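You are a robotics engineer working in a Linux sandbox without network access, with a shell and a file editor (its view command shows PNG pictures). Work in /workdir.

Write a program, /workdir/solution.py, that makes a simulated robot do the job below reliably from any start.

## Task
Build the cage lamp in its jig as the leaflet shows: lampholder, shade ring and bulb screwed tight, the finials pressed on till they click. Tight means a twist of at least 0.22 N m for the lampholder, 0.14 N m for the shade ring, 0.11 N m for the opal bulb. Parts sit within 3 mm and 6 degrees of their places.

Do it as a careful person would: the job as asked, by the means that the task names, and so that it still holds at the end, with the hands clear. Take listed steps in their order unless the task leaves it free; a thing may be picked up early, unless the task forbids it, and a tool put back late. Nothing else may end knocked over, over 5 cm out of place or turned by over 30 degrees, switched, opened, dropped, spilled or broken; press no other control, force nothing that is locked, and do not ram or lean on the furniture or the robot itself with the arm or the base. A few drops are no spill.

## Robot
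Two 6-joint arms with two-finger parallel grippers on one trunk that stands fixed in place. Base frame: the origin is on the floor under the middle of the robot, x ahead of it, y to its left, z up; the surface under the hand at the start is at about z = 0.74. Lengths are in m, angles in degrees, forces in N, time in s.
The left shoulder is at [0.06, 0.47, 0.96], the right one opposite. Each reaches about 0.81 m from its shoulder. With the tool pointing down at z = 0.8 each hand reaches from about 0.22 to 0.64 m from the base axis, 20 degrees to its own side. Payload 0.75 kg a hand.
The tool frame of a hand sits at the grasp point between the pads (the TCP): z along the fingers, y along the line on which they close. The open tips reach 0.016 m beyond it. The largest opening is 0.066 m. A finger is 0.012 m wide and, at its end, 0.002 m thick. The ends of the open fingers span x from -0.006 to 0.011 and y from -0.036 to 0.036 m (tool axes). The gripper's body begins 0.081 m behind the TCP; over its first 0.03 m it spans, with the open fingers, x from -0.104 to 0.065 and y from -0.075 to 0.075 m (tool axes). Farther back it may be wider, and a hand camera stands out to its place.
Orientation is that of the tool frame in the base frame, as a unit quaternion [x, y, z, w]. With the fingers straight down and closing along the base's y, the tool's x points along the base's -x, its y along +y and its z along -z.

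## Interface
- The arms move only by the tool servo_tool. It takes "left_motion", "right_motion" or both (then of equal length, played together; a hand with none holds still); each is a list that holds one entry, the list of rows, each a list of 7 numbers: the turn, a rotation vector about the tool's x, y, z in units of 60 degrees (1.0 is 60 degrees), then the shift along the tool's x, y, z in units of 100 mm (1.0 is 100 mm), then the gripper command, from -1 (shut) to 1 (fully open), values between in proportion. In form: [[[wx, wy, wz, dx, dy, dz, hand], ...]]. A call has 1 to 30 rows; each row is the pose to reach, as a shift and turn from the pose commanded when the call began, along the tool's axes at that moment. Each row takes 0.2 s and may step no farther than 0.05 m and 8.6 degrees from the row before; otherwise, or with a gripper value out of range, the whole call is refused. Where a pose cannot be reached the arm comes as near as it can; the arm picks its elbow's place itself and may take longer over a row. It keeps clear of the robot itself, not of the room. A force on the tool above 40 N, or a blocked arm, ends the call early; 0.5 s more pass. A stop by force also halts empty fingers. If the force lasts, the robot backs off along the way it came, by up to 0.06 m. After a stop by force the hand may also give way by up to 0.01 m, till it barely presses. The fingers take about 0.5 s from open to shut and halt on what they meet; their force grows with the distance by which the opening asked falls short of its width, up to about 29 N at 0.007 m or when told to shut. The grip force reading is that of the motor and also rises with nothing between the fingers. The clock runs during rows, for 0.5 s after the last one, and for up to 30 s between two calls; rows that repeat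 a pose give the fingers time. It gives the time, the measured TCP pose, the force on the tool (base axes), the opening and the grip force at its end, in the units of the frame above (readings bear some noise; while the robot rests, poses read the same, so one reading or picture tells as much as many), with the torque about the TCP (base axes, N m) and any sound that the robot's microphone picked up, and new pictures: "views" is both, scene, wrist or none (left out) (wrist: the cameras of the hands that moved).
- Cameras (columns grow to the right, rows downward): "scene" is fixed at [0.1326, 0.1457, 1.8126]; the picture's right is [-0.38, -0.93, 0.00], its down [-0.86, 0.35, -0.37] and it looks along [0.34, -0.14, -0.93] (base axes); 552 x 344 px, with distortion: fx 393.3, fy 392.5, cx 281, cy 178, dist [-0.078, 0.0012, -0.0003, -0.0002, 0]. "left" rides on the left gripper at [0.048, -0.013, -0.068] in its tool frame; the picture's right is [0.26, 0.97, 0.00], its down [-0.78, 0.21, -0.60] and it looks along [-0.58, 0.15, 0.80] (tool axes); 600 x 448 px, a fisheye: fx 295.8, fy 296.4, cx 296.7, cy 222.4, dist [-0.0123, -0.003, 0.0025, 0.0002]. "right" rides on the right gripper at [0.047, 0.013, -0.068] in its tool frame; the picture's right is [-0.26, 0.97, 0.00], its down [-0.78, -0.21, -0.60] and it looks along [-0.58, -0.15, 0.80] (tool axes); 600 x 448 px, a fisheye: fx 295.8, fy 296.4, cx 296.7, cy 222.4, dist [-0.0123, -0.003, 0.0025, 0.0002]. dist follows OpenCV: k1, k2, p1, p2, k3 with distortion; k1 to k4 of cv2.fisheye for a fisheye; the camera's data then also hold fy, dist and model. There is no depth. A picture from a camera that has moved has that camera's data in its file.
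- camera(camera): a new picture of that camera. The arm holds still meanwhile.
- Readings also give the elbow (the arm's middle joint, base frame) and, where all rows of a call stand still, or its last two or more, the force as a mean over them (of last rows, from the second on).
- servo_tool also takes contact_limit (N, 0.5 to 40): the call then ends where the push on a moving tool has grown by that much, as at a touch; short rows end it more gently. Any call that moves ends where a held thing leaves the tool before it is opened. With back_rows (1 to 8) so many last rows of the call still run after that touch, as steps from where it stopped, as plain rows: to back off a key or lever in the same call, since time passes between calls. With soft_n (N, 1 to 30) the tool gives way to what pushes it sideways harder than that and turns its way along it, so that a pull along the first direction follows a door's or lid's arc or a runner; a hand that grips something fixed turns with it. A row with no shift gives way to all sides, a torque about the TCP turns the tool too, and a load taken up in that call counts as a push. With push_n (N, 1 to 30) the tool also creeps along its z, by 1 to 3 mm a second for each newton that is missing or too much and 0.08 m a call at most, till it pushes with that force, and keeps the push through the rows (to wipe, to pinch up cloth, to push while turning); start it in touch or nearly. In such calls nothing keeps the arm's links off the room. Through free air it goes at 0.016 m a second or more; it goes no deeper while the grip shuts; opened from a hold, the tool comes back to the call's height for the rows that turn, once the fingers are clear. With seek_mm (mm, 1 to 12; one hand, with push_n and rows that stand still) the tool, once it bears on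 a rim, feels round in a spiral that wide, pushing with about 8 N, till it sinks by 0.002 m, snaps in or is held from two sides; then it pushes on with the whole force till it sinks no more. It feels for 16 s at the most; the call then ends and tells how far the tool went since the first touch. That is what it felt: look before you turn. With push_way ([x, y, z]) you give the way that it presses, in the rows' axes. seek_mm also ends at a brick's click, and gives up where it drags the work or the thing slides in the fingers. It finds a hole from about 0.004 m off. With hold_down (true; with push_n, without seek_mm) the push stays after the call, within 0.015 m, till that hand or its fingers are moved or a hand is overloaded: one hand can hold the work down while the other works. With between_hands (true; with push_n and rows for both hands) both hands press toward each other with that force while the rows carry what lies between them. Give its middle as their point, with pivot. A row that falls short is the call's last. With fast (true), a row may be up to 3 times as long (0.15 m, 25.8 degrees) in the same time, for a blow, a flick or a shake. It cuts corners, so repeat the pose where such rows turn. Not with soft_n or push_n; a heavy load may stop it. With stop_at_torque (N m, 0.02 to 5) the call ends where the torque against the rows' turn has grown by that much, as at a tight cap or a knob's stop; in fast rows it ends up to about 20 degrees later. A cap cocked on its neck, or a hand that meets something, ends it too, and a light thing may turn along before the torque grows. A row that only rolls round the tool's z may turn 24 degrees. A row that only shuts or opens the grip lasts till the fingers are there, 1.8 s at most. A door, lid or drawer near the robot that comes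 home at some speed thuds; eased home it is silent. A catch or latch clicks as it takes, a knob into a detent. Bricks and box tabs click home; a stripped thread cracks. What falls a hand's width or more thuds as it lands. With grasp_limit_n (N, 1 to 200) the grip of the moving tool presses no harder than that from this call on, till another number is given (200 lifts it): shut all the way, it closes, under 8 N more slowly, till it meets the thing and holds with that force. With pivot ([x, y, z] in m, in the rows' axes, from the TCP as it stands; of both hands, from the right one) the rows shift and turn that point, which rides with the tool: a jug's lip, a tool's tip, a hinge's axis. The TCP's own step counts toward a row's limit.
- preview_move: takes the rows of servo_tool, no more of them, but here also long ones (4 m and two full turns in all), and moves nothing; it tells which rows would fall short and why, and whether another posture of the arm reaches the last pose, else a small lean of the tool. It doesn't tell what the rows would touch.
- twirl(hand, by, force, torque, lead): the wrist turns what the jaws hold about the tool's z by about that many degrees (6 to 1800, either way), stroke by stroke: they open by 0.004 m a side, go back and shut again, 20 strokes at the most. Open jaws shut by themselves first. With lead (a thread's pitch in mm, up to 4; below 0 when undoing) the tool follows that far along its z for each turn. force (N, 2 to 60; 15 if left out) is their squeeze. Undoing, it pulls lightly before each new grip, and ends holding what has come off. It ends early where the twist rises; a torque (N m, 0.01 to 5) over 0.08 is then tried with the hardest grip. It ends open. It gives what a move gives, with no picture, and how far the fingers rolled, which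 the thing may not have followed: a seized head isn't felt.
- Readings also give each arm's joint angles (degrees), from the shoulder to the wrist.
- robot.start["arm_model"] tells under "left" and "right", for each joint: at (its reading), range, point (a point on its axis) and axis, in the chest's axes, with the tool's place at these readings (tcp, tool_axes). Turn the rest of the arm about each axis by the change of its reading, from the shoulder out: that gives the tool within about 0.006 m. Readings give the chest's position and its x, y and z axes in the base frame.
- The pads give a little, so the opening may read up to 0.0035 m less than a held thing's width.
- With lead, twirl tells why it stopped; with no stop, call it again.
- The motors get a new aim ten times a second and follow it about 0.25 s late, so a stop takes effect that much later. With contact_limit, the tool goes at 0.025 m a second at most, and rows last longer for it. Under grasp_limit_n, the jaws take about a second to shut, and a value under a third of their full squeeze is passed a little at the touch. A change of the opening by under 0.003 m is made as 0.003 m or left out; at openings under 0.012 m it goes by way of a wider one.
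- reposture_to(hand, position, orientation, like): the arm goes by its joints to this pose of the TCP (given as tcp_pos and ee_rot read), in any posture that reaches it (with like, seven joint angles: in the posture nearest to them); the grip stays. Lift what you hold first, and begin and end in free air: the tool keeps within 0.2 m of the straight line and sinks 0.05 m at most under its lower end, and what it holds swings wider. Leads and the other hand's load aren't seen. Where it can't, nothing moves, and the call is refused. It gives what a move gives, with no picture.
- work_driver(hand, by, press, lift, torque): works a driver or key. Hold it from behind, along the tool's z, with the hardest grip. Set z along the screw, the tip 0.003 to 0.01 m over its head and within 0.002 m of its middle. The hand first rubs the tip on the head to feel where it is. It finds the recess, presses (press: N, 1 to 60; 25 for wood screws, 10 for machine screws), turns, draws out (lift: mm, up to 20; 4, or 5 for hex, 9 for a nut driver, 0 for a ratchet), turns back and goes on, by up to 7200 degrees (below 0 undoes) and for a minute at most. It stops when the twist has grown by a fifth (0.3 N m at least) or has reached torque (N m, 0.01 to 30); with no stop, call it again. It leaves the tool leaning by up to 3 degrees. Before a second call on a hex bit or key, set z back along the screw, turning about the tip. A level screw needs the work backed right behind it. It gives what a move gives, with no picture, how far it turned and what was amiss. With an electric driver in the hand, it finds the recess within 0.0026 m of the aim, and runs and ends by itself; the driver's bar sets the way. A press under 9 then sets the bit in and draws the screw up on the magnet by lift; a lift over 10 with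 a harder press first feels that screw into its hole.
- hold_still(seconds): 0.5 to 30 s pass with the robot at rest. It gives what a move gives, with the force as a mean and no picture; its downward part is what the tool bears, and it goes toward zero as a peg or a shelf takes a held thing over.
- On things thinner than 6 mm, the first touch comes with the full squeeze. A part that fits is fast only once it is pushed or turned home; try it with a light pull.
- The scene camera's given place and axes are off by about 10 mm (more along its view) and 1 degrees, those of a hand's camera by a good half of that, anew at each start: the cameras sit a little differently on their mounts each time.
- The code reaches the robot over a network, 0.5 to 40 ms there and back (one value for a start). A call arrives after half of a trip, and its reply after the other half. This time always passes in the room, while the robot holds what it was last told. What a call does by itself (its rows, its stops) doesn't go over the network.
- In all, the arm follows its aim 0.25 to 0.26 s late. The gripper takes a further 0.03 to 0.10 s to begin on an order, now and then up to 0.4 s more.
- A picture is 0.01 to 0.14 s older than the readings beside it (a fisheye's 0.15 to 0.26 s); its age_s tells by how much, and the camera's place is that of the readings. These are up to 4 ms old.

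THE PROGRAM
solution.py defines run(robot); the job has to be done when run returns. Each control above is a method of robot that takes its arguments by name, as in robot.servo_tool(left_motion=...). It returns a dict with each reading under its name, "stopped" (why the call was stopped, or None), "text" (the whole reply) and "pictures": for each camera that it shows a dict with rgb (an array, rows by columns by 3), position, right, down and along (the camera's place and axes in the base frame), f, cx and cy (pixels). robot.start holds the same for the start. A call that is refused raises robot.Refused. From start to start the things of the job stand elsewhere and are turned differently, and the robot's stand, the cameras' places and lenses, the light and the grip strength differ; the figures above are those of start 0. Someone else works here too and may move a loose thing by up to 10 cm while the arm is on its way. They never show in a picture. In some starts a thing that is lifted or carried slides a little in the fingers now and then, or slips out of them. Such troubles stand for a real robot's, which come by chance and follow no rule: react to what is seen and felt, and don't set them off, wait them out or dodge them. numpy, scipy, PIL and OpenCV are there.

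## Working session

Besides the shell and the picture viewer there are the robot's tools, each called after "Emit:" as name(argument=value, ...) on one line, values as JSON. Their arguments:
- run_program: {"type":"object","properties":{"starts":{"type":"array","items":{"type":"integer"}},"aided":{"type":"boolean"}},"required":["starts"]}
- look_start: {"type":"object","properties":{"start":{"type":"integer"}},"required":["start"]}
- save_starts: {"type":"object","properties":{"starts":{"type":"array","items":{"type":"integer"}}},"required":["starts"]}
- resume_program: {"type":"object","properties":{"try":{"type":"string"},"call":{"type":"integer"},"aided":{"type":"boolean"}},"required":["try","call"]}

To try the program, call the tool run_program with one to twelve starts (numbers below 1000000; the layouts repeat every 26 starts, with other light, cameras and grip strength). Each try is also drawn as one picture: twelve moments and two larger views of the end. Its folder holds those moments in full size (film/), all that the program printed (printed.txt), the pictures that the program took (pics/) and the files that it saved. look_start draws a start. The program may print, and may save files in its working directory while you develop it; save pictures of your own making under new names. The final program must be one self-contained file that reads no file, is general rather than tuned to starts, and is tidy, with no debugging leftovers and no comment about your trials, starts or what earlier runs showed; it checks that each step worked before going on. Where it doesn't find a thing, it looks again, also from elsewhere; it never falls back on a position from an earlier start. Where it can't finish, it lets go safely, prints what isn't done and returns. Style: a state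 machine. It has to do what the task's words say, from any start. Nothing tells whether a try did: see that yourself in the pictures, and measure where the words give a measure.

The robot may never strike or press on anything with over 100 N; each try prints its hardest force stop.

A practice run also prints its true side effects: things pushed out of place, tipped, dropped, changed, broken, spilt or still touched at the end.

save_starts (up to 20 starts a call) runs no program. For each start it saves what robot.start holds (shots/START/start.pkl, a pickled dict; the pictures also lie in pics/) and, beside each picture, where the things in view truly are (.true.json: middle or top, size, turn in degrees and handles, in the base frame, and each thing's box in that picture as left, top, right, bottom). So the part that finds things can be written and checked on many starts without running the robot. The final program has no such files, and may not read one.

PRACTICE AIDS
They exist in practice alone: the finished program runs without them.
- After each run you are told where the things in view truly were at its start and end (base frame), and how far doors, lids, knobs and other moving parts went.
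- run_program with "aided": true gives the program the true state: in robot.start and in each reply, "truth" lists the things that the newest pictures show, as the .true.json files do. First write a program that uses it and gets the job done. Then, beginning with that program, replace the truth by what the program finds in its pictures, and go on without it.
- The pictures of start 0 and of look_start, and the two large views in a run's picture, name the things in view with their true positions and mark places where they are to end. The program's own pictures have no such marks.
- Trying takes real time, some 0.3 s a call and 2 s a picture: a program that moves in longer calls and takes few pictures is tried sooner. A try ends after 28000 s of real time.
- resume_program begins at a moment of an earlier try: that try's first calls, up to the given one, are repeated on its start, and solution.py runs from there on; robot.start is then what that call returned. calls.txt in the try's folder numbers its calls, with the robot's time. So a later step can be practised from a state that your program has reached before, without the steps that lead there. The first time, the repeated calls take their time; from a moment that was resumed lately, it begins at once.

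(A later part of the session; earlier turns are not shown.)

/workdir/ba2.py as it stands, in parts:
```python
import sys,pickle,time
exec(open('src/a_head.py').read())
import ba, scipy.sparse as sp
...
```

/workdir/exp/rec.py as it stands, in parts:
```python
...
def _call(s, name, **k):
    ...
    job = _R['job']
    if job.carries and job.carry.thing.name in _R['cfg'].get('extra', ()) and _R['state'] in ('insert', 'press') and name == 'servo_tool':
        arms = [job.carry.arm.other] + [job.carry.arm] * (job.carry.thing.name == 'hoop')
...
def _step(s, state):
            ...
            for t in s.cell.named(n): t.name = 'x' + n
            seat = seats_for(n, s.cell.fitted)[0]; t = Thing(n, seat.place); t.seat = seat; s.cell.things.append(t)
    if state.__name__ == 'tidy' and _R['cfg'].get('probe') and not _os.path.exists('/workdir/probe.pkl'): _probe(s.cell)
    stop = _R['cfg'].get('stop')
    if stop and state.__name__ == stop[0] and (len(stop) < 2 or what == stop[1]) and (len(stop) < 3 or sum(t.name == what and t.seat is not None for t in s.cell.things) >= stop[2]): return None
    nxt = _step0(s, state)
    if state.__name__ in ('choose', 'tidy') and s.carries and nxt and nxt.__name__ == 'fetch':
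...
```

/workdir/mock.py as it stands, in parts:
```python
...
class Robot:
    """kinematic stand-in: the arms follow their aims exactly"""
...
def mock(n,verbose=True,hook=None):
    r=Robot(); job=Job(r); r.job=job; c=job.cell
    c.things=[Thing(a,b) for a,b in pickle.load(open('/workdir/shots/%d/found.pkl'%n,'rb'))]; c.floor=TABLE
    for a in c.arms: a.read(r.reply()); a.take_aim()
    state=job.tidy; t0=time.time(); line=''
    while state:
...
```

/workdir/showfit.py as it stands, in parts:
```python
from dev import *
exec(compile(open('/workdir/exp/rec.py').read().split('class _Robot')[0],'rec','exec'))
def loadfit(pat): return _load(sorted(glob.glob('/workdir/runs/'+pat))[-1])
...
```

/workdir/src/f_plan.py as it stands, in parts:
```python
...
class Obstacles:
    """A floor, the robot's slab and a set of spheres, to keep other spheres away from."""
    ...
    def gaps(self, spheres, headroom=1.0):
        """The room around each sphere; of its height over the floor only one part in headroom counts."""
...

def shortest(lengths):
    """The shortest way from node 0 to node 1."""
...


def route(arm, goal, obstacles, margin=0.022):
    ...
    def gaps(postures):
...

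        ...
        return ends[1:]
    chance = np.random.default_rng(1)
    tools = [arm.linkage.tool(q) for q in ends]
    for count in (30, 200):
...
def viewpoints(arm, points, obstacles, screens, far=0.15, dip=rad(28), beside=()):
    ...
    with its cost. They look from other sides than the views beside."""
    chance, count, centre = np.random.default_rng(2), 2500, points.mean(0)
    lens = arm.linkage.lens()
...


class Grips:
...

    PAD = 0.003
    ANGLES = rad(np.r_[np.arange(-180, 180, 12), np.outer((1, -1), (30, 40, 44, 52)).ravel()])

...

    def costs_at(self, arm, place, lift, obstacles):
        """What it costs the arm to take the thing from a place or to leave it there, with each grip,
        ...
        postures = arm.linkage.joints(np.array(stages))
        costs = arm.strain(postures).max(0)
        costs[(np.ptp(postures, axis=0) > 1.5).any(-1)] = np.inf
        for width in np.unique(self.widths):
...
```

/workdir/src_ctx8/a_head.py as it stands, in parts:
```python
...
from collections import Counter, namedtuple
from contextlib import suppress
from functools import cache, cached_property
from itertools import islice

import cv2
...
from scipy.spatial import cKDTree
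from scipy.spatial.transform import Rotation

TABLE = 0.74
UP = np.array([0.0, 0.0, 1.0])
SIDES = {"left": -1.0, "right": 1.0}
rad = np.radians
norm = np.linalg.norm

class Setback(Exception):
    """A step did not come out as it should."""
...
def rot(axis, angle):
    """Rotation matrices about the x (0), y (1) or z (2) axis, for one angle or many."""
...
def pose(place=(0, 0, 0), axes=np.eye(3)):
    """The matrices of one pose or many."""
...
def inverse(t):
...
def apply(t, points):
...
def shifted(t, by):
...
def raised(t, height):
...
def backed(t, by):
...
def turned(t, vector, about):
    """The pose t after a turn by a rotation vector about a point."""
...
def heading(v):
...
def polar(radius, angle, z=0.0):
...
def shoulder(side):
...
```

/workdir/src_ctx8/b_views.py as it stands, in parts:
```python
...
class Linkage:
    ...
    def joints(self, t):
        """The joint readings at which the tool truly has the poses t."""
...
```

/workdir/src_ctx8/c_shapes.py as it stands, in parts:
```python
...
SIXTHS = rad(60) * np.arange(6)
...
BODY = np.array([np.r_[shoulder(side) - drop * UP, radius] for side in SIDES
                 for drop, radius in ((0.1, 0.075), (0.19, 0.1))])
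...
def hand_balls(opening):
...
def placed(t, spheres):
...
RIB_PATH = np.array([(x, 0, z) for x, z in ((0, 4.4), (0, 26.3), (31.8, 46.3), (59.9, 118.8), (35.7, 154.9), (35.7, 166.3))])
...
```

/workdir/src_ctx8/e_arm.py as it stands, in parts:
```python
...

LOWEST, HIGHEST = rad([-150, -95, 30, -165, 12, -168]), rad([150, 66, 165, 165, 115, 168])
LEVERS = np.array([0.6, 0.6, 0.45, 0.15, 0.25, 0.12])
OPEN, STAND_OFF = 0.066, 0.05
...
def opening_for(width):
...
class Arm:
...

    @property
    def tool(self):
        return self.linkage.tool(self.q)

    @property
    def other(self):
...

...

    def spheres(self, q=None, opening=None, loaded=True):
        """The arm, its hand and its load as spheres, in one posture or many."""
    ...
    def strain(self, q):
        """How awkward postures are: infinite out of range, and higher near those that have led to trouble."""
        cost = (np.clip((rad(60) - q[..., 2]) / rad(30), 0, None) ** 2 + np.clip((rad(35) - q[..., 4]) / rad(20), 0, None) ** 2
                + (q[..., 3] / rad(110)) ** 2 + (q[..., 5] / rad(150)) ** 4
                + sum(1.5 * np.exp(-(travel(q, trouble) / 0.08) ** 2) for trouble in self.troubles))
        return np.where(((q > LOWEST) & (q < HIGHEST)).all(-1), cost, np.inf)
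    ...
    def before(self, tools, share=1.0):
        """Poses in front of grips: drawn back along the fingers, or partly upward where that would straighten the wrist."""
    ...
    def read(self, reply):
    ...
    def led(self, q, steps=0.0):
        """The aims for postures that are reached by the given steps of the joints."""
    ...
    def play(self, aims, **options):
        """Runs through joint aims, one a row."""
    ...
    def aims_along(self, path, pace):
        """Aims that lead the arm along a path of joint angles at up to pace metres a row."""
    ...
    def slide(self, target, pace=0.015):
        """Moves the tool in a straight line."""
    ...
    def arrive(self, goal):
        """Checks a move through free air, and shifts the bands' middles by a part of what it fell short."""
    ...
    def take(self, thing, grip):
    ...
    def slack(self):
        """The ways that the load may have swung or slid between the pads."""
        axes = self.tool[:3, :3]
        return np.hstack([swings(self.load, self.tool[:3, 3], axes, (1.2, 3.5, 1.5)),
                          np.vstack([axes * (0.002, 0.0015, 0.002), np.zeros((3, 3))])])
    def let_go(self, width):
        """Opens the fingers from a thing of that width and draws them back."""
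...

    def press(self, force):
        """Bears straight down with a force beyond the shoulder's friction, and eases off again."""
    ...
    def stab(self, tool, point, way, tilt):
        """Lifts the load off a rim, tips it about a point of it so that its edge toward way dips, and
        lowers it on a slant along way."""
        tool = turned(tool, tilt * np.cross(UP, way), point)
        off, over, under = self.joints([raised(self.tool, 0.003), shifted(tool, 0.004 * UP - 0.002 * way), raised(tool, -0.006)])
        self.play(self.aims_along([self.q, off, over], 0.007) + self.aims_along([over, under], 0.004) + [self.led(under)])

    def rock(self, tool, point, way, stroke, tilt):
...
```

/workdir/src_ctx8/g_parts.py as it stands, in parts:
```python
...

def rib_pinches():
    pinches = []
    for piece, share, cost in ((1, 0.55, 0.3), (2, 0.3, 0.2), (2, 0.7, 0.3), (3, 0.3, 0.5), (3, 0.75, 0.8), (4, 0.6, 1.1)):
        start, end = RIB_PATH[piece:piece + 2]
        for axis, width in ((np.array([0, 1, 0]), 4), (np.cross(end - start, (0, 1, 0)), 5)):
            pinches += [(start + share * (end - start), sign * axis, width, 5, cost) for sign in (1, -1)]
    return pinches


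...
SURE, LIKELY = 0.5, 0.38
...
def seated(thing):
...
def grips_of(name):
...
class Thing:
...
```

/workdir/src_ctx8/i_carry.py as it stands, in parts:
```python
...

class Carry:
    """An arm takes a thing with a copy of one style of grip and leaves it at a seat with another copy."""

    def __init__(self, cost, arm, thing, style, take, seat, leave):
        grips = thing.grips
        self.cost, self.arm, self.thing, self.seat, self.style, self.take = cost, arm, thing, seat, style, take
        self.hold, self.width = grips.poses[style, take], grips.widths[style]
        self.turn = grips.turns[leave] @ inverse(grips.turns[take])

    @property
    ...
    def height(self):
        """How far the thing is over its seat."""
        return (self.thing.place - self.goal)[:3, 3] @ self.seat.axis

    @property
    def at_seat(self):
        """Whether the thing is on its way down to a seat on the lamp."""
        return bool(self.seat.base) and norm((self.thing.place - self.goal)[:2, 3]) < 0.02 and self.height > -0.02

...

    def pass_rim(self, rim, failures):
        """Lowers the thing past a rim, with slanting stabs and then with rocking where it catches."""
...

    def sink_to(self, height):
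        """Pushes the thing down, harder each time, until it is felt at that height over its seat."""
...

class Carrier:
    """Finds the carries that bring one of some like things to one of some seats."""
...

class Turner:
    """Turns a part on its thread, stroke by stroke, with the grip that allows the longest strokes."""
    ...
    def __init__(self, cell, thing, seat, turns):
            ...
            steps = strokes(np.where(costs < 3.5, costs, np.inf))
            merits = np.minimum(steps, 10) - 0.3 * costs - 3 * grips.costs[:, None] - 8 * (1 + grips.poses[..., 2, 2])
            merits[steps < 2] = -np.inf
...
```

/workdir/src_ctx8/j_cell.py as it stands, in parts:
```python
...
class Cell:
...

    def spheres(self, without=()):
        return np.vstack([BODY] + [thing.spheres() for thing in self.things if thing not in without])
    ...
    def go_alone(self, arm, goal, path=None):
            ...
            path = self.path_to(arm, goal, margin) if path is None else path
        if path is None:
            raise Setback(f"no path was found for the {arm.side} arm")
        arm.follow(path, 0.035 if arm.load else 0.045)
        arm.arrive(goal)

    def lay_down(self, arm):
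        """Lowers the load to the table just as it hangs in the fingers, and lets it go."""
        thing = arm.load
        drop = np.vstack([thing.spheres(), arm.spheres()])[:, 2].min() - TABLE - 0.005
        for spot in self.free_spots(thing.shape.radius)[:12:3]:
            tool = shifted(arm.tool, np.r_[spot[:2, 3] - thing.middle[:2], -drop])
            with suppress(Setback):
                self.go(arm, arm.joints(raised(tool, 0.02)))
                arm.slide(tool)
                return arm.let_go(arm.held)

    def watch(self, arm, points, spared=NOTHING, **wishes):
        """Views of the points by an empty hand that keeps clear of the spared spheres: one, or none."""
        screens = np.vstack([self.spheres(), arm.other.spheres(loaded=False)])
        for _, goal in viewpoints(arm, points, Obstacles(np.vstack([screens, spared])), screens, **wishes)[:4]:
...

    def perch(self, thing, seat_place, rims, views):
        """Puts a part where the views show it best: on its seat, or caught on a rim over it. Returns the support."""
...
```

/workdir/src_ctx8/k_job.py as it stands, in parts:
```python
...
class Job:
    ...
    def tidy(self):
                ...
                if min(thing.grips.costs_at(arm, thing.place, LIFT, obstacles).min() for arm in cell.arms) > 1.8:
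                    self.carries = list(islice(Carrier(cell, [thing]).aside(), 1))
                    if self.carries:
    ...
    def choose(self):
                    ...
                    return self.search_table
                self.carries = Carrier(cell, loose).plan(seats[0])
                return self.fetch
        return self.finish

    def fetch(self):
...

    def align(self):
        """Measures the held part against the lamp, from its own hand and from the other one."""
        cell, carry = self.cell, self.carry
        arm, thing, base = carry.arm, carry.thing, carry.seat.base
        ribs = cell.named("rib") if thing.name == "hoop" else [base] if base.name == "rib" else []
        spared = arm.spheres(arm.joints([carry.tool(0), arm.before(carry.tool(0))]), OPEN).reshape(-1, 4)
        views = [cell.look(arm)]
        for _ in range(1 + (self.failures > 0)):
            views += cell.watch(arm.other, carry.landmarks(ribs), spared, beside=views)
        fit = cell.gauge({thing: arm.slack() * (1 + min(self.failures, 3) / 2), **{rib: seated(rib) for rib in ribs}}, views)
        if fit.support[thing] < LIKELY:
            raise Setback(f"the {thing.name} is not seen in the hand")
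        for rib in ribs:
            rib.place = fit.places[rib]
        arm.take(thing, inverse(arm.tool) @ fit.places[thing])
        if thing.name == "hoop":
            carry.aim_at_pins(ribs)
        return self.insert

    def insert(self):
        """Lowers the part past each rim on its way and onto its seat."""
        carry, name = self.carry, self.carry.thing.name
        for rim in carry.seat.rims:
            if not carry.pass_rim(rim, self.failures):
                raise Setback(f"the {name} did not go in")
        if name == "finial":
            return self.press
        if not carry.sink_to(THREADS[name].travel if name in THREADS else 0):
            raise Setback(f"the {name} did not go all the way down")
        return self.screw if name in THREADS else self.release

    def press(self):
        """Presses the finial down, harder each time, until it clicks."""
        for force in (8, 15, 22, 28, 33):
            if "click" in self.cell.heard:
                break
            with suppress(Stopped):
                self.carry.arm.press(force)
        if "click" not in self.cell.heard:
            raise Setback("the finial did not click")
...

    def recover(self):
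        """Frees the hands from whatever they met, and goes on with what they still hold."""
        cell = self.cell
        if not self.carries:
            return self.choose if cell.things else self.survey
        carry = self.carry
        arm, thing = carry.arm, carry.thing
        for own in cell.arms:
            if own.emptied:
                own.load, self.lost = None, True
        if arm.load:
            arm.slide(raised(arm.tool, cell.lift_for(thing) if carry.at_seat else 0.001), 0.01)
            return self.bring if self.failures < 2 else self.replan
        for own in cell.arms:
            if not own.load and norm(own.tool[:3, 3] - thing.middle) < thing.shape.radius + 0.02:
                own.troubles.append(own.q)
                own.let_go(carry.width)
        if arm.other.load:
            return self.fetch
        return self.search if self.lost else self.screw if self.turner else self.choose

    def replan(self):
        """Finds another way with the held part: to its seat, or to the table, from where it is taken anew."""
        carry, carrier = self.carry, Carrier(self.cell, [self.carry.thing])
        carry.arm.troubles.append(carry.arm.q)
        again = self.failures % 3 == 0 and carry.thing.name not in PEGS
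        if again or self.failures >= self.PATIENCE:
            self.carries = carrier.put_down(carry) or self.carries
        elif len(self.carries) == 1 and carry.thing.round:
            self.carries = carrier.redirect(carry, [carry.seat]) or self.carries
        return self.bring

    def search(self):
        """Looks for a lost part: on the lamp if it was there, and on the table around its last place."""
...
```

```bash
cd /workdir; cat > exp/t_far.py <<'EOF'
import sys; sys.path.insert(0,'/workdir')
from mock import *
r=Robot(); job=Job(r); r.job=job; c=job.cell; L,R=c.arms
free=Obstacles(BODY)
for name,arm,p in (('hub',R,(.674,-.04,.74)),('hub',R,(.654,-.039,.74)),('finial',L,(.762,.274,.74)),('finial',L,(.691,.115,.74))):
    g=grips_of(name); tools=pose(p)@g.poses; print(name,p,norm(np.array(p[:2])-shoulder(arm.side)[:2]))
    lean=np.round(np.degrees(np.arccos(-.99999*tools[...,2,2])))
    st=[tools,arm.before(tools),raised(tools,LIFT)]; q=arm.linkage.joints(np.array(st))
    for l in (36,40,44,48,52,60):
      for up in (1,-1):
        m=(lean==l)&np.isfinite(q[0]).all(-1)&(np.sign(tools[...,2,0])==up)
        if not m.any(): continue
        s=arm.strain(q).max(0); k=np.unravel_index(np.argmin(np.where(m,np.minimum(s,50)-q[0,...,2],1e9)),m.shape)
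        sp=arm.spheres(q[0][k],opening_for(g.widths[k[0]])); room=free.gaps(sp)
        print('  lean',l,'cam up' if up>0 else 'cam dn','strain %.1f'%s[k],'q',np.round(np.degrees(q[0][k])),'q5 others',np.round(np.degrees(q[1:,k[0],k[1],4])),'room tip %.1f palm %.1f'%(room[sp[:,3]<.01].min()*1e3,room[sp[:,3]>.01].min()*1e3))
EOF
export OMP_NUM_THREADS=1; python exp/t_far.py
```

```text
hub (0.674, -0.04, 0.74) 0.7495972251816305
  lean 44 cam up strain inf q [  36.   76.   23.   -7.   37. -170.] q5 others [26. 40.] room tip 28.7 palm 23.5
  lean 48 cam up strain inf q [  36.   72.   35.  -11.   26. -166.] q5 others [18. 29.] room tip 28.7 palm 28.5
  lean 48 cam dn strain inf q [ 36.  73.  31. -10.  29.  13.] q5 others [19. 31.] room tip 28.7 palm 27.8
  lean 52 cam up strain inf q [  36.   69.   41.  -17.   18. -160.] q5 others [18. 21.] room tip 28.7 palm 17.7
  lean 52 cam dn strain inf q [ 36.  70.  39. -15.  20.  18.] q5 others [20. 22.] room tip 28.7 palm 27.9
  lean 60 cam up strain inf q [  37.   68.   50.  -66.    6. -111.] q5 others [6. 8.] room tip 28.8 palm -3.8
  lean 60 cam dn strain inf q [ 37.  68.  48. -56.   7.  59.] q5 others [7. 8.] room tip 28.8 palm 13.7
hub (0.654, -0.039, 0.74) 0.7338916813808425
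  lean 40 cam up strain inf q [  37.   72.   30.   -8.   38. -168.] q5 others [31. 42.] room tip 28.7 palm 29.5
  lean 40 cam dn strain inf q [37. 74. 25. -7. 42. 11.] q5 others [32. 45.] room tip 28.7 palm 26.2
  lean 44 cam up strain inf q [  37.   68.   40.  -11.   29. -165.] q5 others [22. 32.] room tip 28.7 palm 34.1
  lean 44 cam dn strain inf q [ 37.  69.  36. -10.  31.  14.] q5 others [24. 34.] room tip 28.7 palm 32.6
  lean 48 cam up strain 2.0 q [  38.   66.   46.  -16.   21. -160.] q5 others [22. 24.] room tip 28.7 palm 28.5
  lean 48 cam dn strain inf q [ 38.  67.  44. -15.  22.  19.] q5 others [16. 25.] room tip 28.7 palm 34.9
  lean 52 cam up strain 1.8 q [ 33.  65.  50.  35.  16. 139.] q5 others [17. 18.] room tip 28.7 palm 17.7
  lean 52 cam dn strain 1.0 q [ 33.  66.  48.  32.  17. -38.] q5 others [18. 20.] room tip 28.7 palm 27.9
  lean 60 cam up strain inf q [  38.   64.   58. -103.    7.  -73.] q5 others [7. 7.] room tip 28.8 palm -3.8
  lean 60 cam dn strain inf q [ 38.  64.  57. -94.   7.  98.] q5 others [7. 7.] room tip 28.8 palm 13.7
finial (0.762, 0.274, 0.74) 0.7288484067348984
  lean 36 cam up strain inf q [  16.   77.   23.   -1.   44. -179.] q5 others [35. 47.] room tip 3.0 palm 22.2
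  lean 40 cam up strain inf q [  16.   72.   36.   -1.   33. -179.] q5 others [26. 35.] room tip 2.8 palm 20.3
  lean 40 cam dn strain inf q [16. 73. 32. -1. 35.  1.] q5 others [27. 38.] room tip 2.8 palm 22.8
  lean 44 cam up strain inf q [  16.   69.   43.   -1.   24. -178.] q5 others [17. 26.] room tip 2.7 palm 13.2
  lean 44 cam dn strain inf q [16. 70. 41. -1. 26.  2.] q5 others [19. 28.] room tip 2.7 palm 15.9
  lean 48 cam up strain inf q [  16.   67.   49.   -2.   16. -177.] q5 others [17. 18.] room tip 2.7 palm 2.5
  lean 48 cam dn strain inf q [16. 68. 47. -2. 17.  2.] q5 others [18. 20.] room tip 2.7 palm 8.9
  lean 52 cam up strain inf q [  16.   66.   53.   -4.    8. -175.] q5 others [ 9. 11.] room tip 2.6 palm -8.3
  lean 52 cam dn strain inf q [16. 67. 52. -4. 10.  4.] q5 others [11. 12.] room tip 2.6 palm 1.8
  lean 60 cam up strain inf q [  16.   66.   59. -173.    5.   -7.] q5 others [5. 3.] room tip 2.6 palm -30.0
  lean 60 cam dn strain inf q [  16.   66.   58. -171.    4.  171.] q5 others [4. 2.] room tip 2.6 palm -12.5
finial (0.691, 0.115, 0.74) 0.7240069060444105
  lean 36 cam up strain inf q [ 29.  74.  30.   1.  41. 179.] q5 others [33. 43.] room tip 3.0 palm 23.1
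  lean 36 cam dn strain inf q [29. 77. 23.  1. 45. -1.] q5 others [35. 47.] room tip 3.0 palm 23.0
  lean 40 cam up strain inf q [ 29.  70.  40.   1.  31. 179.] q5 others [24. 33.] room tip 2.8 palm 20.3
  lean 40 cam dn strain inf q [29. 71. 36.  1. 33. -1.] q5 others [26. 36.] room tip 2.8 palm 22.8
  lean 44 cam up strain inf q [ 29.  67.  46.   1.  22. 178.] q5 others [16. 25.] room tip 2.7 palm 13.2
  lean 44 cam dn strain inf q [29. 68. 44.  1. 24. -2.] q5 others [18. 27.] room tip 2.7 palm 15.9
  lean 48 cam up strain inf q [ 29.  66.  52.   2.  14. 177.] q5 others [16. 17.] room tip 2.7 palm 2.5
  lean 48 cam dn strain inf q [29. 66. 50.  2. 16. -3.] q5 others [17. 19.] room tip 2.7 palm 8.9
  lean 52 cam up strain inf q [ 29.  65.  56.   5.   7. 174.] q5 others [ 8. 10.] room tip 2.6 palm -8.3
  lean 52 cam dn strain inf q [29. 65. 54.  4.  8. -5.] q5 others [ 9. 11.] room tip 2.6 palm 1.8
  lean 60 cam up strain inf q [ 29.  65.  61. 173.   7.   6.] q5 others [6. 4.] room tip 2.6 palm -30.0
  lean 60 cam dn strain inf q [  29.   65.   60.  172.    6. -173.] q5 others [5. 3.] room tip 2.6 palm -12.5
```

```bash
cd /workdir; python - <<'EOF'
import pickle
s=pickle.load(open('shots/0/start.pkl','rb'))
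m=s['arm_model']['left']
print(m.keys() if hasattr(m,'keys') else type(m))
for j in (m['joints'] if 'joints' in m else m): print(j)
EOF
for n in 6 15 7; do python - <<EOF
import json,glob
for f in sorted(glob.glob('/workdir/shots/$n/pics/*scene.true.json')+glob.glob('/workdir/shots/$n/*scene*.true.json')):
    d=json.load(open(f)); d=d if isinstance(d,list) else d.get('things',d)
    print($n,[(t['name'],t.get('middle')) for t in d if 'hub' in t['name'] or 'finial' in t['name']])
EOF
done
```

```text
dict_keys(['at', 'range', 'point', 'axis', 'slides', 'tcp', 'tool_axes'])
at
range
point
axis
slides
tcp
tool_axes
6 [('slotted hub', None), ('brass finial', None), ('brass finial', None)]
15 [('slotted hub', None), ('brass finial', None), ('brass finial', None)]
7 [('slotted hub', None), ('brass finial', None), ('brass finial', None)]
```

```bash
cd /workdir; python - <<'EOF'
import pickle,json,glob
s=pickle.load(open('shots/0/start.pkl','rb'))
print(s['arm_model']['left']['range'])
for n in (6,15,7,21):
    seen={}
    for f in sorted(glob.glob('/workdir/shots/%d/**/*.true.json'%n,recursive=True)):
        d=json.load(open(f)); d=d if isinstance(d,list) else d.get('things',d)
        for t in d:
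            if 'hub' in t['name'] or 'finial' in t['name']: seen[str([v for k,v in t.items() if k not in('box','size','name')][0])]=t['name']
    print(n,seen)
EOF
```

```text
[[-175.0, 175.0], [-104.0, 70.0], [0.0, 0.0], [2.0, 178.0], [-175.0, 175.0], [-105.0, 126.0], [-175.0, 175.0]]
6 {'[0.67, -0.049, 0.76]': 'slotted hub', '[0.53, -0.058, 0.748]': 'brass finial', '[0.275, -0.13, 0.748]': 'brass finial'}
15 {'[0.492, -0.312, 0.76]': 'slotted hub', '[0.474, 0.04, 0.748]': 'brass finial', '[0.756, 0.276, 0.748]': 'brass finial'}
7 {'[0.679, -0.148, 0.76]': 'slotted hub', '[0.365, 0.1, 0.748]': 'brass finial', '[0.737, 0.268, 0.748]': 'brass finial'}
21 {'[0.649, -0.04, 0.76]': 'slotted hub', '[0.417, 0.231, 0.748]': 'brass finial', '[0.451, 0.358, 0.748]': 'brass finial'}
```

```bash
cd /workdir; cat exp/t_find.py | head -40; grep -n "def survey" -A14 dev.py
```

```text
import sys; sys.path.insert(0,"/workdir")
from showfit import *
from showfit import _load
Cell.look_round=lambda s,p: out.append("LOOKROUND") or []
NAMES={'cord grip':'cord grip','collar':'lamp collar','hub':'slotted hub','sleeve':'brass sleeve','hoop':'cage hoop','lampholder':'lampholder','shade ring':'shade ring','bulb':'opal bulb','finial':'brass finial','rib':'cage rib'}
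adopt0=Cell.adopt
def adopt(s,name,found,*a,**k):
    out.append(name+' '+' '.join('%.2f%s'%(a,'L' if p[2,2]<.5 else '') for a,p in found)); adopt0(s,name,found,*a,**k)
Cell.adopt=adopt
for n in map(int,sys.argv[1:]):
    F=sorted(glob.glob('/workdir/runs/*_start%d/survey*.pkl'%n))
    if n in RUNS: f,V=survey(n,False)
    elif F: d=_load(F[-1]); f,V=d['cell'],d['views']
    else: continue
    t0=time.time(); out=[]
    c=Cell.__new__(Cell); c.arms=f.arms; c.things=[]; c.take_stock(V)
    T=truth(n); J=c.jig.place; r0=[t['centre'] for t in T if t['name']=='cage rib']
    print(n,'%.0fs'%(time.time()-t0),len(c.things),' | '.join(out))
    P=[];Q=[];N=[]
    for t in T:
        for th in c.things:
            if NAMES.get(th.name)==t['name'] and norm(th.middle-t['centre'])<.022: P.append(th.middle); Q.append(t['centre']); N.append(th.name)
    P,Q=np.array(P),np.array(Q); k=np.array([x not in('rib','hoop','bulb') for x in N]); a,b=P[k]-P[k].mean(0),Q[k]-Q[k].mean(0); yaw=np.arctan2((a[:,0]*b[:,1]-a[:,1]*b[:,0]).sum(),(a[:,:2]*b[:,:2]).sum())
    E=(P-P[k].mean(0))@rot(2,yaw).T+Q[k].mean(0)-Q
    print('   ',len(T),len(N),' '.join('%s(%.0f,%.0f,%.0f)'%(x[:4],*e) for x,e in zip(N,E*1e3)))
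    pickle.dump([(t.name,t.place) for t in c.things],open('shots/%d/found.pkl'%n,'wb'))
65:def survey(run,cal=True):
66-    if isinstance(run,int): run=sorted(glob.glob('/workdir/runs/*_start%d/log.pkl'%run),key=lambda f:'007' not in f and '008' not in f)[0][:-8]
67-    L=pickle.load(open(run+'/log.pkl','rb')); c=Fake(); c.arms=[Arm(c,k) for k in SIDES]; V=[]
68-    for a in c.arms:
69-        m=[inverse(told_pose(o,a.side))@told_camera(o['pictures'][a.side]) for o in L if o['side']==a.side]
70-        a.linkage.mount=pose(np.mean([x[:3,3] for x in m],0),Rotation.from_matrix([x[:3,:3] for x in m]).mean().as_matrix())
71-    done=cal and os.path.exists(run+'/cal.pkl')
72-    if done:
73-        err,nud=pickle.load(open(run+'/cal.pkl','rb'))
74-        for a,e in zip(c.arms,err): a.linkage.errors=e
75-    for o in L:
76-        for a in c.arms: a.read(o)
77-        a=c.arms[o['side']=='right']; V.append(View(a,o['pictures'][a.side]))
78-    if done:
79-        for v,n in zip(V,nud): v.nudge=n; v.locate()
```

```bash
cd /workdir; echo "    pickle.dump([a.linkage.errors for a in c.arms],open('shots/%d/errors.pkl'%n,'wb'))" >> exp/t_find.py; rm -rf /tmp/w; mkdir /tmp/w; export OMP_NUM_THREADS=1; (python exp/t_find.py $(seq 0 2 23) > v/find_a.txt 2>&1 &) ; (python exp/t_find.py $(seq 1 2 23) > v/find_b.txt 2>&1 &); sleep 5
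```

```text
(no output)
```

```bash
cd /workdir; python - <<'EOF'
from sub import sub
import re
sub('src/a_head.py',
"from contextlib import suppress\n","from contextlib import suppress\nfrom copy import copy\n",
"rad = np.radians\n","CHANCE = np.random.default_rng(0)\nrad = np.radians\n")
sub('src/e_arm.py',
"rad([150, 66, 165, 165, 115, 168])","rad([150, 69, 165, 165, 115, 168])",
"""        cost = (np.clip((rad(60) - q[..., 2]) / rad(30), 0, None) ** 2 + np.clip((rad(35) - q[..., 4]) / rad(20), 0, None) ** 2
                + (q[..., 3] / rad(110)) ** 2 + (q[..., 5] / rad(150)) ** 4
""","""        excess = np.stack([(q[..., 1] - rad(60)) / rad(8), (rad(60) - q[..., 2]) / rad(22), (rad(35) - q[..., 4]) / rad(20)])
        cost = ((np.maximum(excess, 0) ** 2).sum(0) + (q[..., 3] / rad(110)) ** 2 + (q[..., 5] / rad(150)) ** 4
""",
'''        """Lifts the load off a rim, tips it about a point of it so that its edge toward way dips, and
        lowers it on a slant along way."""
        tool = turned(tool, tilt * np.cross(UP, way), point)
        off, over, under = self.joints([raised(self.tool, 0.003), shifted(tool, 0.004 * UP - 0.002 * way), raised(tool, -0.006)])
        self.play(self.aims_along([self.q, off, over], 0.007) + self.aims_along([over, under], 0.004) + [self.led(under)])
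''','''        """Lifts the load off a rim, tips it about a point of it so that its edge toward way dips, sets it
        down a little short and pushes it on along way."""
        tool = turned(tool, tilt * np.cross(UP, way), point)
        off, *path = self.joints([raised(self.tool, 0.003)] + [shifted(tool, height * UP + slide * way) for height, slide in
                                                               ((0.004, -0.0012), (-0.0015, -0.0012), (-0.006, 0.0015))])
        self.play(self.aims_along([self.q, off, path[0]], 0.007) + self.aims_along(path, 0.004) + [self.led(path[-1])])
''')
sub('src/f_plan.py',
"(30, 40, 44, 52)","(30, 40, 44, 52, 56)",
"    chance = np.random.default_rng(1)\n","",
"chance, count, centre = np.random.default_rng(2), 2500, points.mean(0)","count, centre = 2500, points.mean(0)",
'''    def costs_at(self''','''    def including(self, hold, width):
        """These grips and one more style."""
        more = copy(self)
        more.poses = np.concatenate([self.poses, [self.turns @ hold]])
        more.widths, more.costs = np.r_[self.widths, width], np.r_[self.costs, 0]
        return more

    def costs_at(self''',
"costs = arm.strain(postures).max(0)\n","costs = arm.strain(postures).max(0) + self.costs[:, None] / 2\n")
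s=open('src/f_plan.py').read().replace('chance.','CHANCE.'); open('src/f_plan.py','w').write(s)
sub('src/g_parts.py',
"""    for piece, share, cost in ((1, 0.55, 0.3), (2, 0.3, 0.2), (2, 0.7, 0.3), (3, 0.3, 0.5), (3, 0.75, 0.8), (4, 0.6, 1.1)):
        start, end = RIB_PATH[piece:piece + 2]
        for axis, width in ((np.array([0, 1, 0]), 4), (np.cross(end - start, (0, 1, 0)), 5)):
            pinches += [(start + share * (end - start), sign * axis, width, 5, cost) for sign in (1, -1)]
    return pinches
""","""    for piece, share, depth, cost in ((1, 0.5, 5, 0), (2, 0.15, 5, 0.2), (2, 0.45, 5, 0.3), (2, 0.75, 5, 0.5), (3, 0.3, 5, 0.7),
                                      (3, 0.75, 5, 1), (4, 0.6, 5, 1.3), (1, 0.4, 13.5, 2.5), (2, 0.2, 13.5, 2.5)):
        start, end = RIB_PATH[piece:piece + 2]
        for axis, width in ((np.cross(end - start, (0, 1, 0)), 5), (np.array([0, 1, 0]), 4))[:1 if depth > 10 else 2]:
            pinches += [(start + share * (end - start), sign * axis, width, depth, cost) for sign in (1, -1)]
    return pinches
""",
"def rib_pinches():\n",'def rib_pinches():\n    """Pinches across a rib, the better the nearer to its foot; those with the very tips are for one that lies."""\n')
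s=open('src/i_carry.py').read()
a=s.index('class Carry:'); b=s.index('    @property\n    def goal')
s=s[:a]+'''class Carry:
    """An arm takes a thing with a copy of one style of grip and leaves it at a seat with another copy."""

    def __init__(self, cost, arm, thing, grips, style, take, seat, leave):
        self.cost, self.arm, self.thing, self.seat = cost, arm, thing, seat
        self.hold, self.width = grips.poses[style, take], grips.widths[style]
        self.turn = grips.turns[leave] @ inverse(grips.turns[take])

'''+s[b:]
a=s.index('class Carrier:'); b=s.index('class Turner:')
s=s[:a]+'''def cheapest(plans):
    return min(filter(None, plans), key=lambda carries: carries[0].cost, default=[])


class Carrier:
    """Plans the carries that bring one of some like things to a seat. A held thing starts with the grip that it has.
    A plan is a list of carries, of which the first bears the whole cost, and it is empty if there is no way."""

    EASY, DETOUR = 2.4, 1.6

    def __init__(self, cell, things):
        self.cell, self.things, self.name, self.grips = cell, things, things[0].name, things[0].grips
        holder = cell.holder
        if holder:
            self.grips = self.grips.including(inverse(holder.grip), holder.held)
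            self.takes = {(holder, holder.load): np.full(self.grips.poses.shape[:2], np.inf)}
            self.takes[holder, holder.load][-1, 0] = 0
        else:
            self.takes = {key: costs for thing in things for key, costs in self.take_costs(thing, thing.place).items()}
        self.obstacles = Obstacles(cell.spheres(things if len(things) == 1 else ()))

    def take_costs(self, thing, place):
        obstacles = Obstacles(self.cell.spheres([thing]))
        return {(arm, thing): self.grips.costs_at(arm, place, self.cell.lift_for(thing), obstacles) for arm in self.cell.arms}

    def leave_costs(self, seat):
        leaves = {}
        for arm in self.cell.arms:
            costs = self.grips.costs_at(arm, seat.place, seat.entry + HOVER, self.obstacles)
            if seat.base and self.name in THREADS:
                steps = strokes(costs)
                costs = np.where(steps >= 2, costs + np.clip(2 - steps / 4, 0, 2), np.inf)
            leaves[arm] = costs + 0.8 * (1 + (seat.place @ self.grips.poses)[..., 2, 2])
        return leaves

    def direct(self, takes, seat, leaves):
        plans = []
        for (arm, thing), costs in takes.items():
            totals = costs.min(1) + leaves[arm].min(1)
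            style = totals.argmin()
            if np.isfinite(totals[style]):
                plans.append([Carry(totals[style], arm, thing, self.grips, style, costs[style].argmin(),
                                    seat, leaves[arm][style].argmin())])
        return cheapest(plans)

    def aside(self):
        """Plans that leave the thing resting on free spots of the table: upright, if it stands at all."""
        thing, poses = self.things[0], list(rests(self.name))
        poses = poses[:1] if poses[0][2, 2] == 1 else [pose(axes=rot(2, yaw)) @ rest for rest in poses for yaw in SIXTHS]
        clutter = Obstacles(self.cell.spheres([thing]), 0)
        for spot in self.cell.free_spots(min(thing.shape.radius, 0.06))[:15:3]:
            seats = [Seat(spot @ rest) for rest in poses if clutter.gaps(thing.spheres(spot @ rest)).min() > 0.02]
            plan = cheapest(self.direct(self.takes, seat, self.leave_costs(seat)) for seat in seats)
            if plan:
                yield plan

    def by_table(self, seat, leaves):
        """A carry to a spot on the table from which the thing can be taken in a better way."""
        for first, in self.aside():
            takes = self.take_costs(first.thing, first.goal)
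            then = self.direct(takes, seat, leaves) or self.by_hand(takes, seat, leaves)
            if then:
                first.cost += then[0].cost + self.DETOUR
                return [first]
        return []

    def by_hand(self, takes, seat, leaves):
        """Two carries that meet in the air, where one hand takes the thing from the other."""
        grips, shape = self.grips, self.things[0].shape
        axes = Rotation.random(2500, random_state=CHANCE).as_matrix()
        places = pose(CHANCE.normal([0.3, 0, 1.03], [0.06, 0.12, 0.05], (2500, 3)) - axes @ shape.middle, axes)
        obstacles = Obstacles(self.cell.spheres(self.things))

        def postures(arm, style, turn_, at):
            tools = at @ grips.poses[style, turn_]
            return arm.linkage.joints(np.array([tools, backed(tools, STAND_OFF)]))

        @cache
        def strains(arm, style, turn_):
            return arm.strain(postures(arm, style, turn_, places)).max(0) + 0.15 * (1 - axes[:, 2, 2])

        @cache
        def hand(style, turn_):
            hold, opening = grips.poses[style, turn_], opening_for(grips.widths[style])
            return np.vstack([placed(backed(hold, back), hand_balls(opening)) for back in (0, STAND_OFF / 2, STAND_OFF)])

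        def best_styles(costs, most):
            return [(costs[style].min(), style, costs[style].argmin()) for style in np.argsort(costs.min(1))[:most]
                    if np.isfinite(costs[style].min())]

        pairs = [(first + second + (strains(giver, style, take) + strains(giver.other, next_style, turn_)).min(),
                  first + second + self.DETOUR, giver, thing, (style, take), (next_style, turn_), leave)
                 for (giver, thing), costs in takes.items() for first, style, take in best_styles(costs, 240 // len(takes))
                 for second, next_style, leave in best_styles(leaves[giver.other], 50) for turn_ in range(0, len(grips.turns), 3)]
        for least, cost, giver, thing, one, two, leave in sorted(pairs, key=lambda pair: pair[0])[:1500]:
            if np.isinf(least) or clearance(hand(*one), hand(*two)) < 0.008:
                continue
            costs = strains(giver, *one) + strains(giver.other, *two)
            for k in np.argsort(costs)[:min(6, np.isfinite(costs).sum())]:
                giving, taking = (arm.spheres(postures(arm, *grip, places[k]), OPEN, loaded=False).reshape(-1, 4)
                                  for arm, grip in ((giver, one), (giver.other, two)))
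                if (obstacles.gaps(np.vstack([giving, taking, thing.spheres(places[k])]), headroom=3).min() > 0.03
                        and min(clearance(giving, taking[taking[:, 3] > 0.04]), clearance(taking, giving[giving[:, 3] > 0.04])) > 0.02):
                    return [Carry(cost + costs[k] / 2, giver, thing, grips, *one, Seat(places[k]), one[1]),
                            Carry(0, giver.other, thing, grips, *two, seat, leave)]
        return []

    def plan(self, seat):
        leaves = self.leave_costs(seat)
        plan = self.direct(self.takes, seat, leaves)
        if plan and plan[0].cost < self.EASY:
            return plan
        if self.name in PEGS:
            return cheapest([plan, self.by_hand(self.takes, seat, leaves)]) or self.by_table(seat, leaves)
        return cheapest([plan, self.by_table(seat, leaves)])


'''+s[b:]
s=s.replace("merits = np.minimum(steps, 10) - 0.3 * costs - 3 * grips.costs[:, None]","merits = np.minimum(steps, 10) - 0.3 * costs - 3 * grips.costs[:, None]")
open('src/i_carry.py','w').write(s)
sub('src/f_plan.py','''def shortest(lengths):''','''def clearance(one, other):
    """The least gap between two sets of spheres."""
    return (cdist(one[:, :3], other[:, :3]) - one[:, 3:] - other[:, 3]).min()


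def shortest(lengths):''')
sub('src/a_head.py',"from scipy.spatial.transform","from scipy.spatial.distance import cdist\nfrom scipy.spatial.transform")
sub('src/j_cell.py','''    def spheres(self, without=()):''','''    @property
    def holder(self):
        return next((arm for arm in self.arms if arm.load), None)

    def spheres(self, without=()):''',
'''        if path is None:
            raise Setback(f"no path''','''        if path is None:
            arm.troubles.append(goal)
            raise Setback(f"no path''')
sub('src/k_job.py',
"self.carries = list(islice(Carrier(cell, [thing]).aside(), 1))","self.carries = next(Carrier(cell, [thing]).aside(), [])",
"""                self.carries = Carrier(cell, loose).plan(seats[0])
""","""                self.carries = Carrier(cell, loose).plan(seats[0])
                if not self.carries:
                    raise Setback(f"no way was found to carry the {self.wanted}")
""")
sub('src/a_head.py',"from itertools import islice\n","")
sub('mock.py',"c.floor=TABLE\n","c.floor=TABLE\n    for a,e in zip(c.arms,pickle.load(open('/workdir/shots/%d/errors.pkl'%n,'rb'))): a.linkage.errors=e\n")
EOF
grep -n "islice\|default_rng" src/*.py; cat v/find_a.txt v/find_b.txt | grep -c "^[0-9]"
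```

```text
src/a_head.py:16:CHANCE = np.random.default_rng(0)
src/d_vision.py:122:        chance = np.random.default_rng(0)
0
```

```bash
cd /workdir; python - <<'EOF'
from sub import sub
s=open('src/i_carry.py').read()
a=s.index('    def pass_rim('); b=s.index('    def sink_to(')
s=s[:a]+'''    def past(self, rim):
        return self.height < rim - 0.003

    def try_rim(self, rim, attempt, failures):
        """One go at lowering the thing past a rim: straight down at first, then with slanting
        stabs and, where the grip bears it, with rocking."""
        arm, name, mouth = self.arm, self.thing.name, apply(self.goal, rim * UP)
        if self.height > rim + 0.006:
            arm.slide(self.tool(rim + 0.003), 0.01)
            arm.arrive(arm.joints(self.tool(rim + 0.003)))
        if not attempt:
            return arm.slide(self.tool(rim - 0.006), 0.004)
        outward, sign = heading(mouth - shoulder(arm.side)), 1 if name in PEGS else -1
        twist = (0, 1, -1, -1, 1)[attempt - 1] * (0 if self.thing.round else 0.5 if name in LIGHT else 2)
        tool = shifted(turned(self.tool(rim), rad(twist) * UP, mouth), polar(0.0003 * min(failures, 3), 2.4 * attempt + failures))
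        if attempt < 3 or name in LIGHT:
            way = polar(1, outward + rad(40) * (-1) ** (attempt + failures))
            arm.stab(tool, mouth, way, 0 if name in ("hoop", "finial") else sign * rad(4))
        else:
            stroke = sign * np.array([-0.0025, 0.003 + 0.02 * (mouth[2] - TABLE - 0.033)])
            arm.rock(tool, mouth, polar(1, outward + rad(130 * (attempt - 3) + 50 * failures)), stroke, rad(4))

    def ease_down(self, step):
        """Lowers the thing toward its seat in steps, for as long as it follows."""
        before = np.inf
        while 0.0015 < self.height < before - 0.004:
            before = self.height
            self.arm.slide(self.tool(max(before - step, -0.004)), 0.006)

'''+s[b:]
open('src/i_carry.py','w').write(s)
sub('src/i_carry.py','''        """How far the thing is over its seat."""
        return (self.thing.place - self.goal)[:3, 3] @ self.seat.axis
''','''        """How far the thing is over its seat; of the hoop, its highest eye."""
        slant = 0.076 * norm(np.cross(self.thing.place[:3, 2], self.seat.axis)) if self.thing.name == "hoop" else 0
        return (self.thing.place - self.goal)[:3, 3] @ self.seat.axis + slant

    @property
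    def offset(self):
        """How far the thing is beside its seat."""
        return norm((self.thing.place - self.goal)[:2, 3])
''',
"bool(self.seat.base) and norm((self.thing.place - self.goal)[:2, 3]) < 0.02 and","bool(self.seat.base) and self.offset < 0.02 and")
s=open('src/k_job.py').read()
a=s.index('    def align('); b=s.index('    def press(')
s=s[:a]+'''    def align(self):
        """Measures the held part against the lamp, from its own hand and from the other one."""
        cell, carry, arm = self.cell, self.carry, self.carry.arm
        spared = arm.spheres(arm.joints([carry.tool(0), arm.before(carry.tool(0))]), OPEN).reshape(-1, 4)
        views = [cell.look(arm)]
        for _ in range(1 + (self.failures > 0)):
            views += cell.watch(arm.other, carry.landmarks(cell.pins_for(carry)), spared, beside=views)
        cell.gauge_load(carry, views, 1 + min(self.failures, 3) / 2)
        return self.probe if carry.thing.name in LIGHT else self.insert

    def insert(self):
        """Lowers a firmly held part past each rim on its way and onto its seat, by feel."""
        carry, name = self.carry, self.carry.thing.name
        for rim in carry.seat.rims:
            for attempt in range(6):
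                if not carry.past(rim):
                    carry.try_rim(rim, attempt, self.failures)
            if not carry.past(rim):
                raise Setback(f"the {name} did not go in")
        if not carry.sink_to(THREADS[name].travel if name in THREADS else 0):
            raise Setback(f"the {name} did not go all the way down")
        return self.screw if name in THREADS else self.release

    def probe(self):
        """Lowers a part that may swing in the fingers onto its seat, and looks after each go where it is."""
        cell, carry, name, rim = self.cell, self.carry, self.carry.thing.name, self.carry.seat.entry
        entered = False
        for attempt in range(5):
            if not entered:
                carry.try_rim(rim, attempt, self.failures)
            if carry.past(rim):
                carry.ease_down(0.013 if entered else 0.009)
            cell.gauge_load(carry, [cell.look(arm) for arm in cell.arms], 1.3)
            entered = carry.past(rim) and carry.offset < 0.004
            if entered and (name == "finial" or carry.height < 0.003):
                return self.press if name == "finial" else self.release
        raise Setback(f"the {name} did not go in")

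'''+s[b:]
a=s.index('    def recover('); b=s.index('    def search(')
s=s[:a]+'''    def recover(self):
        """Frees the hands from whatever they met, and goes on with what they still hold."""
        cell = self.cell
        if not self.carries:
            return self.choose if cell.things else self.survey
        for arm in cell.arms:
            if arm.emptied:
                arm.load, self.lost = None, True
        carry, arm = self.carry, (self.turner or self.carry).arm
        if not arm.load and norm(arm.tool[:3, 3] - carry.thing.middle) < carry.thing.shape.radius + 0.02:
            arm.troubles.append(arm.q)
            arm.let_go(carry.width)
        if not cell.holder:
            return self.search if self.lost else self.screw if self.turner else self.choose
        if carry.at_seat:
            cell.holder.slide(raised(cell.holder.tool, cell.lift_for(carry.thing)), 0.01)
        return self.replan if self.failures > 1 else self.bring if arm.load else self.fetch

    def replan(self):
        """Finds another way with the held part: to its seat, or to the table, from where it is taken anew."""
        cell, arm, name = self.cell, self.cell.holder, self.carry.thing.name
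        arm.troubles.append(arm.q)
        carrier = Carrier(cell, [arm.load])
        onward = name == self.wanted and self.failures < self.PATIENCE and (self.failures % 3 or name in PEGS)
        plan = onward and carrier.plan(seats_for(name, cell.fitted)[0]) or next(carrier.aside(), None)
        if plan:
            self.carries = plan
            return self.bring
        cell.lay_down(arm)
        return self.search

'''+s[b:]
open('src/k_job.py','w').write(s)
s=open('src/j_cell.py').read()
a=s.index('    def lay_down('); b=s.index('    def watch(')
s=s[:a]+'''    def lay_down(self, arm):
        """Lowers the load to the table just as it hangs in the fingers, and lets it go."""
        thing, clutter = arm.load, Obstacles(self.spheres([arm.load]), 0)
        drop = (arm.spheres() @ [0, 0, 1, -1]).min() - TABLE
        for spot, yaw in product(self.free_spots(0.03)[::3], SIXTHS):
            tool = shifted(turned(arm.tool, yaw * UP, thing.middle), np.r_[spot[:2, 3] - thing.middle[:2], -drop])
            postures = arm.linkage.joints(np.array([raised(tool, 0.02), tool, arm.before(tool)]))
            if arm.strain(postures).max() < 2 and clutter.gaps(arm.spheres(postures)).min() > 0.015:
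                self.go(arm, postures[0])
                arm.slide(tool)
                return arm.let_go(arm.held)
        raise Setback(f"there is no room to put the {thing.name} down")

'''+s[b:]
s=s.replace('''    def perch(self''','''    def pins_for(self, carry):
        """The ribs whose pins take the carried part."""
        return self.named("rib") if carry.thing.name == "hoop" else [carry.seat.base] * (carry.thing.name == "finial")

    def gauge_load(self, carry, views, doubt):
        """Measures how a part sits in the fingers, and where the pins stand that take it."""
        arm, thing, ribs = carry.arm, carry.thing, self.pins_for(carry)
        fit = self.gauge({thing: doubt * arm.slack(), **{rib: seated(rib) for rib in ribs}}, views)
        if fit.support[thing] < LIKELY:
            raise Setback(f"the {thing.name} is not seen in the hand")
        for rib in ribs:
            rib.place = fit.places[rib]
        arm.take(thing, inverse(arm.tool) @ fit.places[thing])
        if thing.name == "hoop":
            carry.aim_at_pins(ribs)

    def perch(self''')
open('src/j_cell.py','w').write(s)
sub('src/a_head.py',"from functools import cache, cached_property\n","from functools import cache, cached_property\nfrom itertools import product\n")
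sub('src/e_arm.py',"(1.2, 3.5, 1.5))","(3, 2, 1.5) if self.load.name == \"hoop\" else (1.2, 3.5, 1.5))")
sub('exp/rec.py',"in ('insert', 'press')","in ('insert', 'press', 'probe')",
"""            seat = seats_for(n, s.cell.fitted)[0]; t = Thing(n, seat.place); t.seat = seat; s.cell.things.append(t)
""","""            seat = seats_for(n, s.cell.fitted)[0]; t = Thing(n, seat.place); t.seat = seat
            if n == 'lampholder':
                for a in s.cell.arms: s.cell.go_alone(a, posture(a.side, *PARK))
            s.cell.things.append(t)
""")
EOF
cat v/find_a.txt v/find_b.txt | grep -c "^[0-9]"; ls shots/*/errors.pkl | wc -l
```

```text
24
24
```

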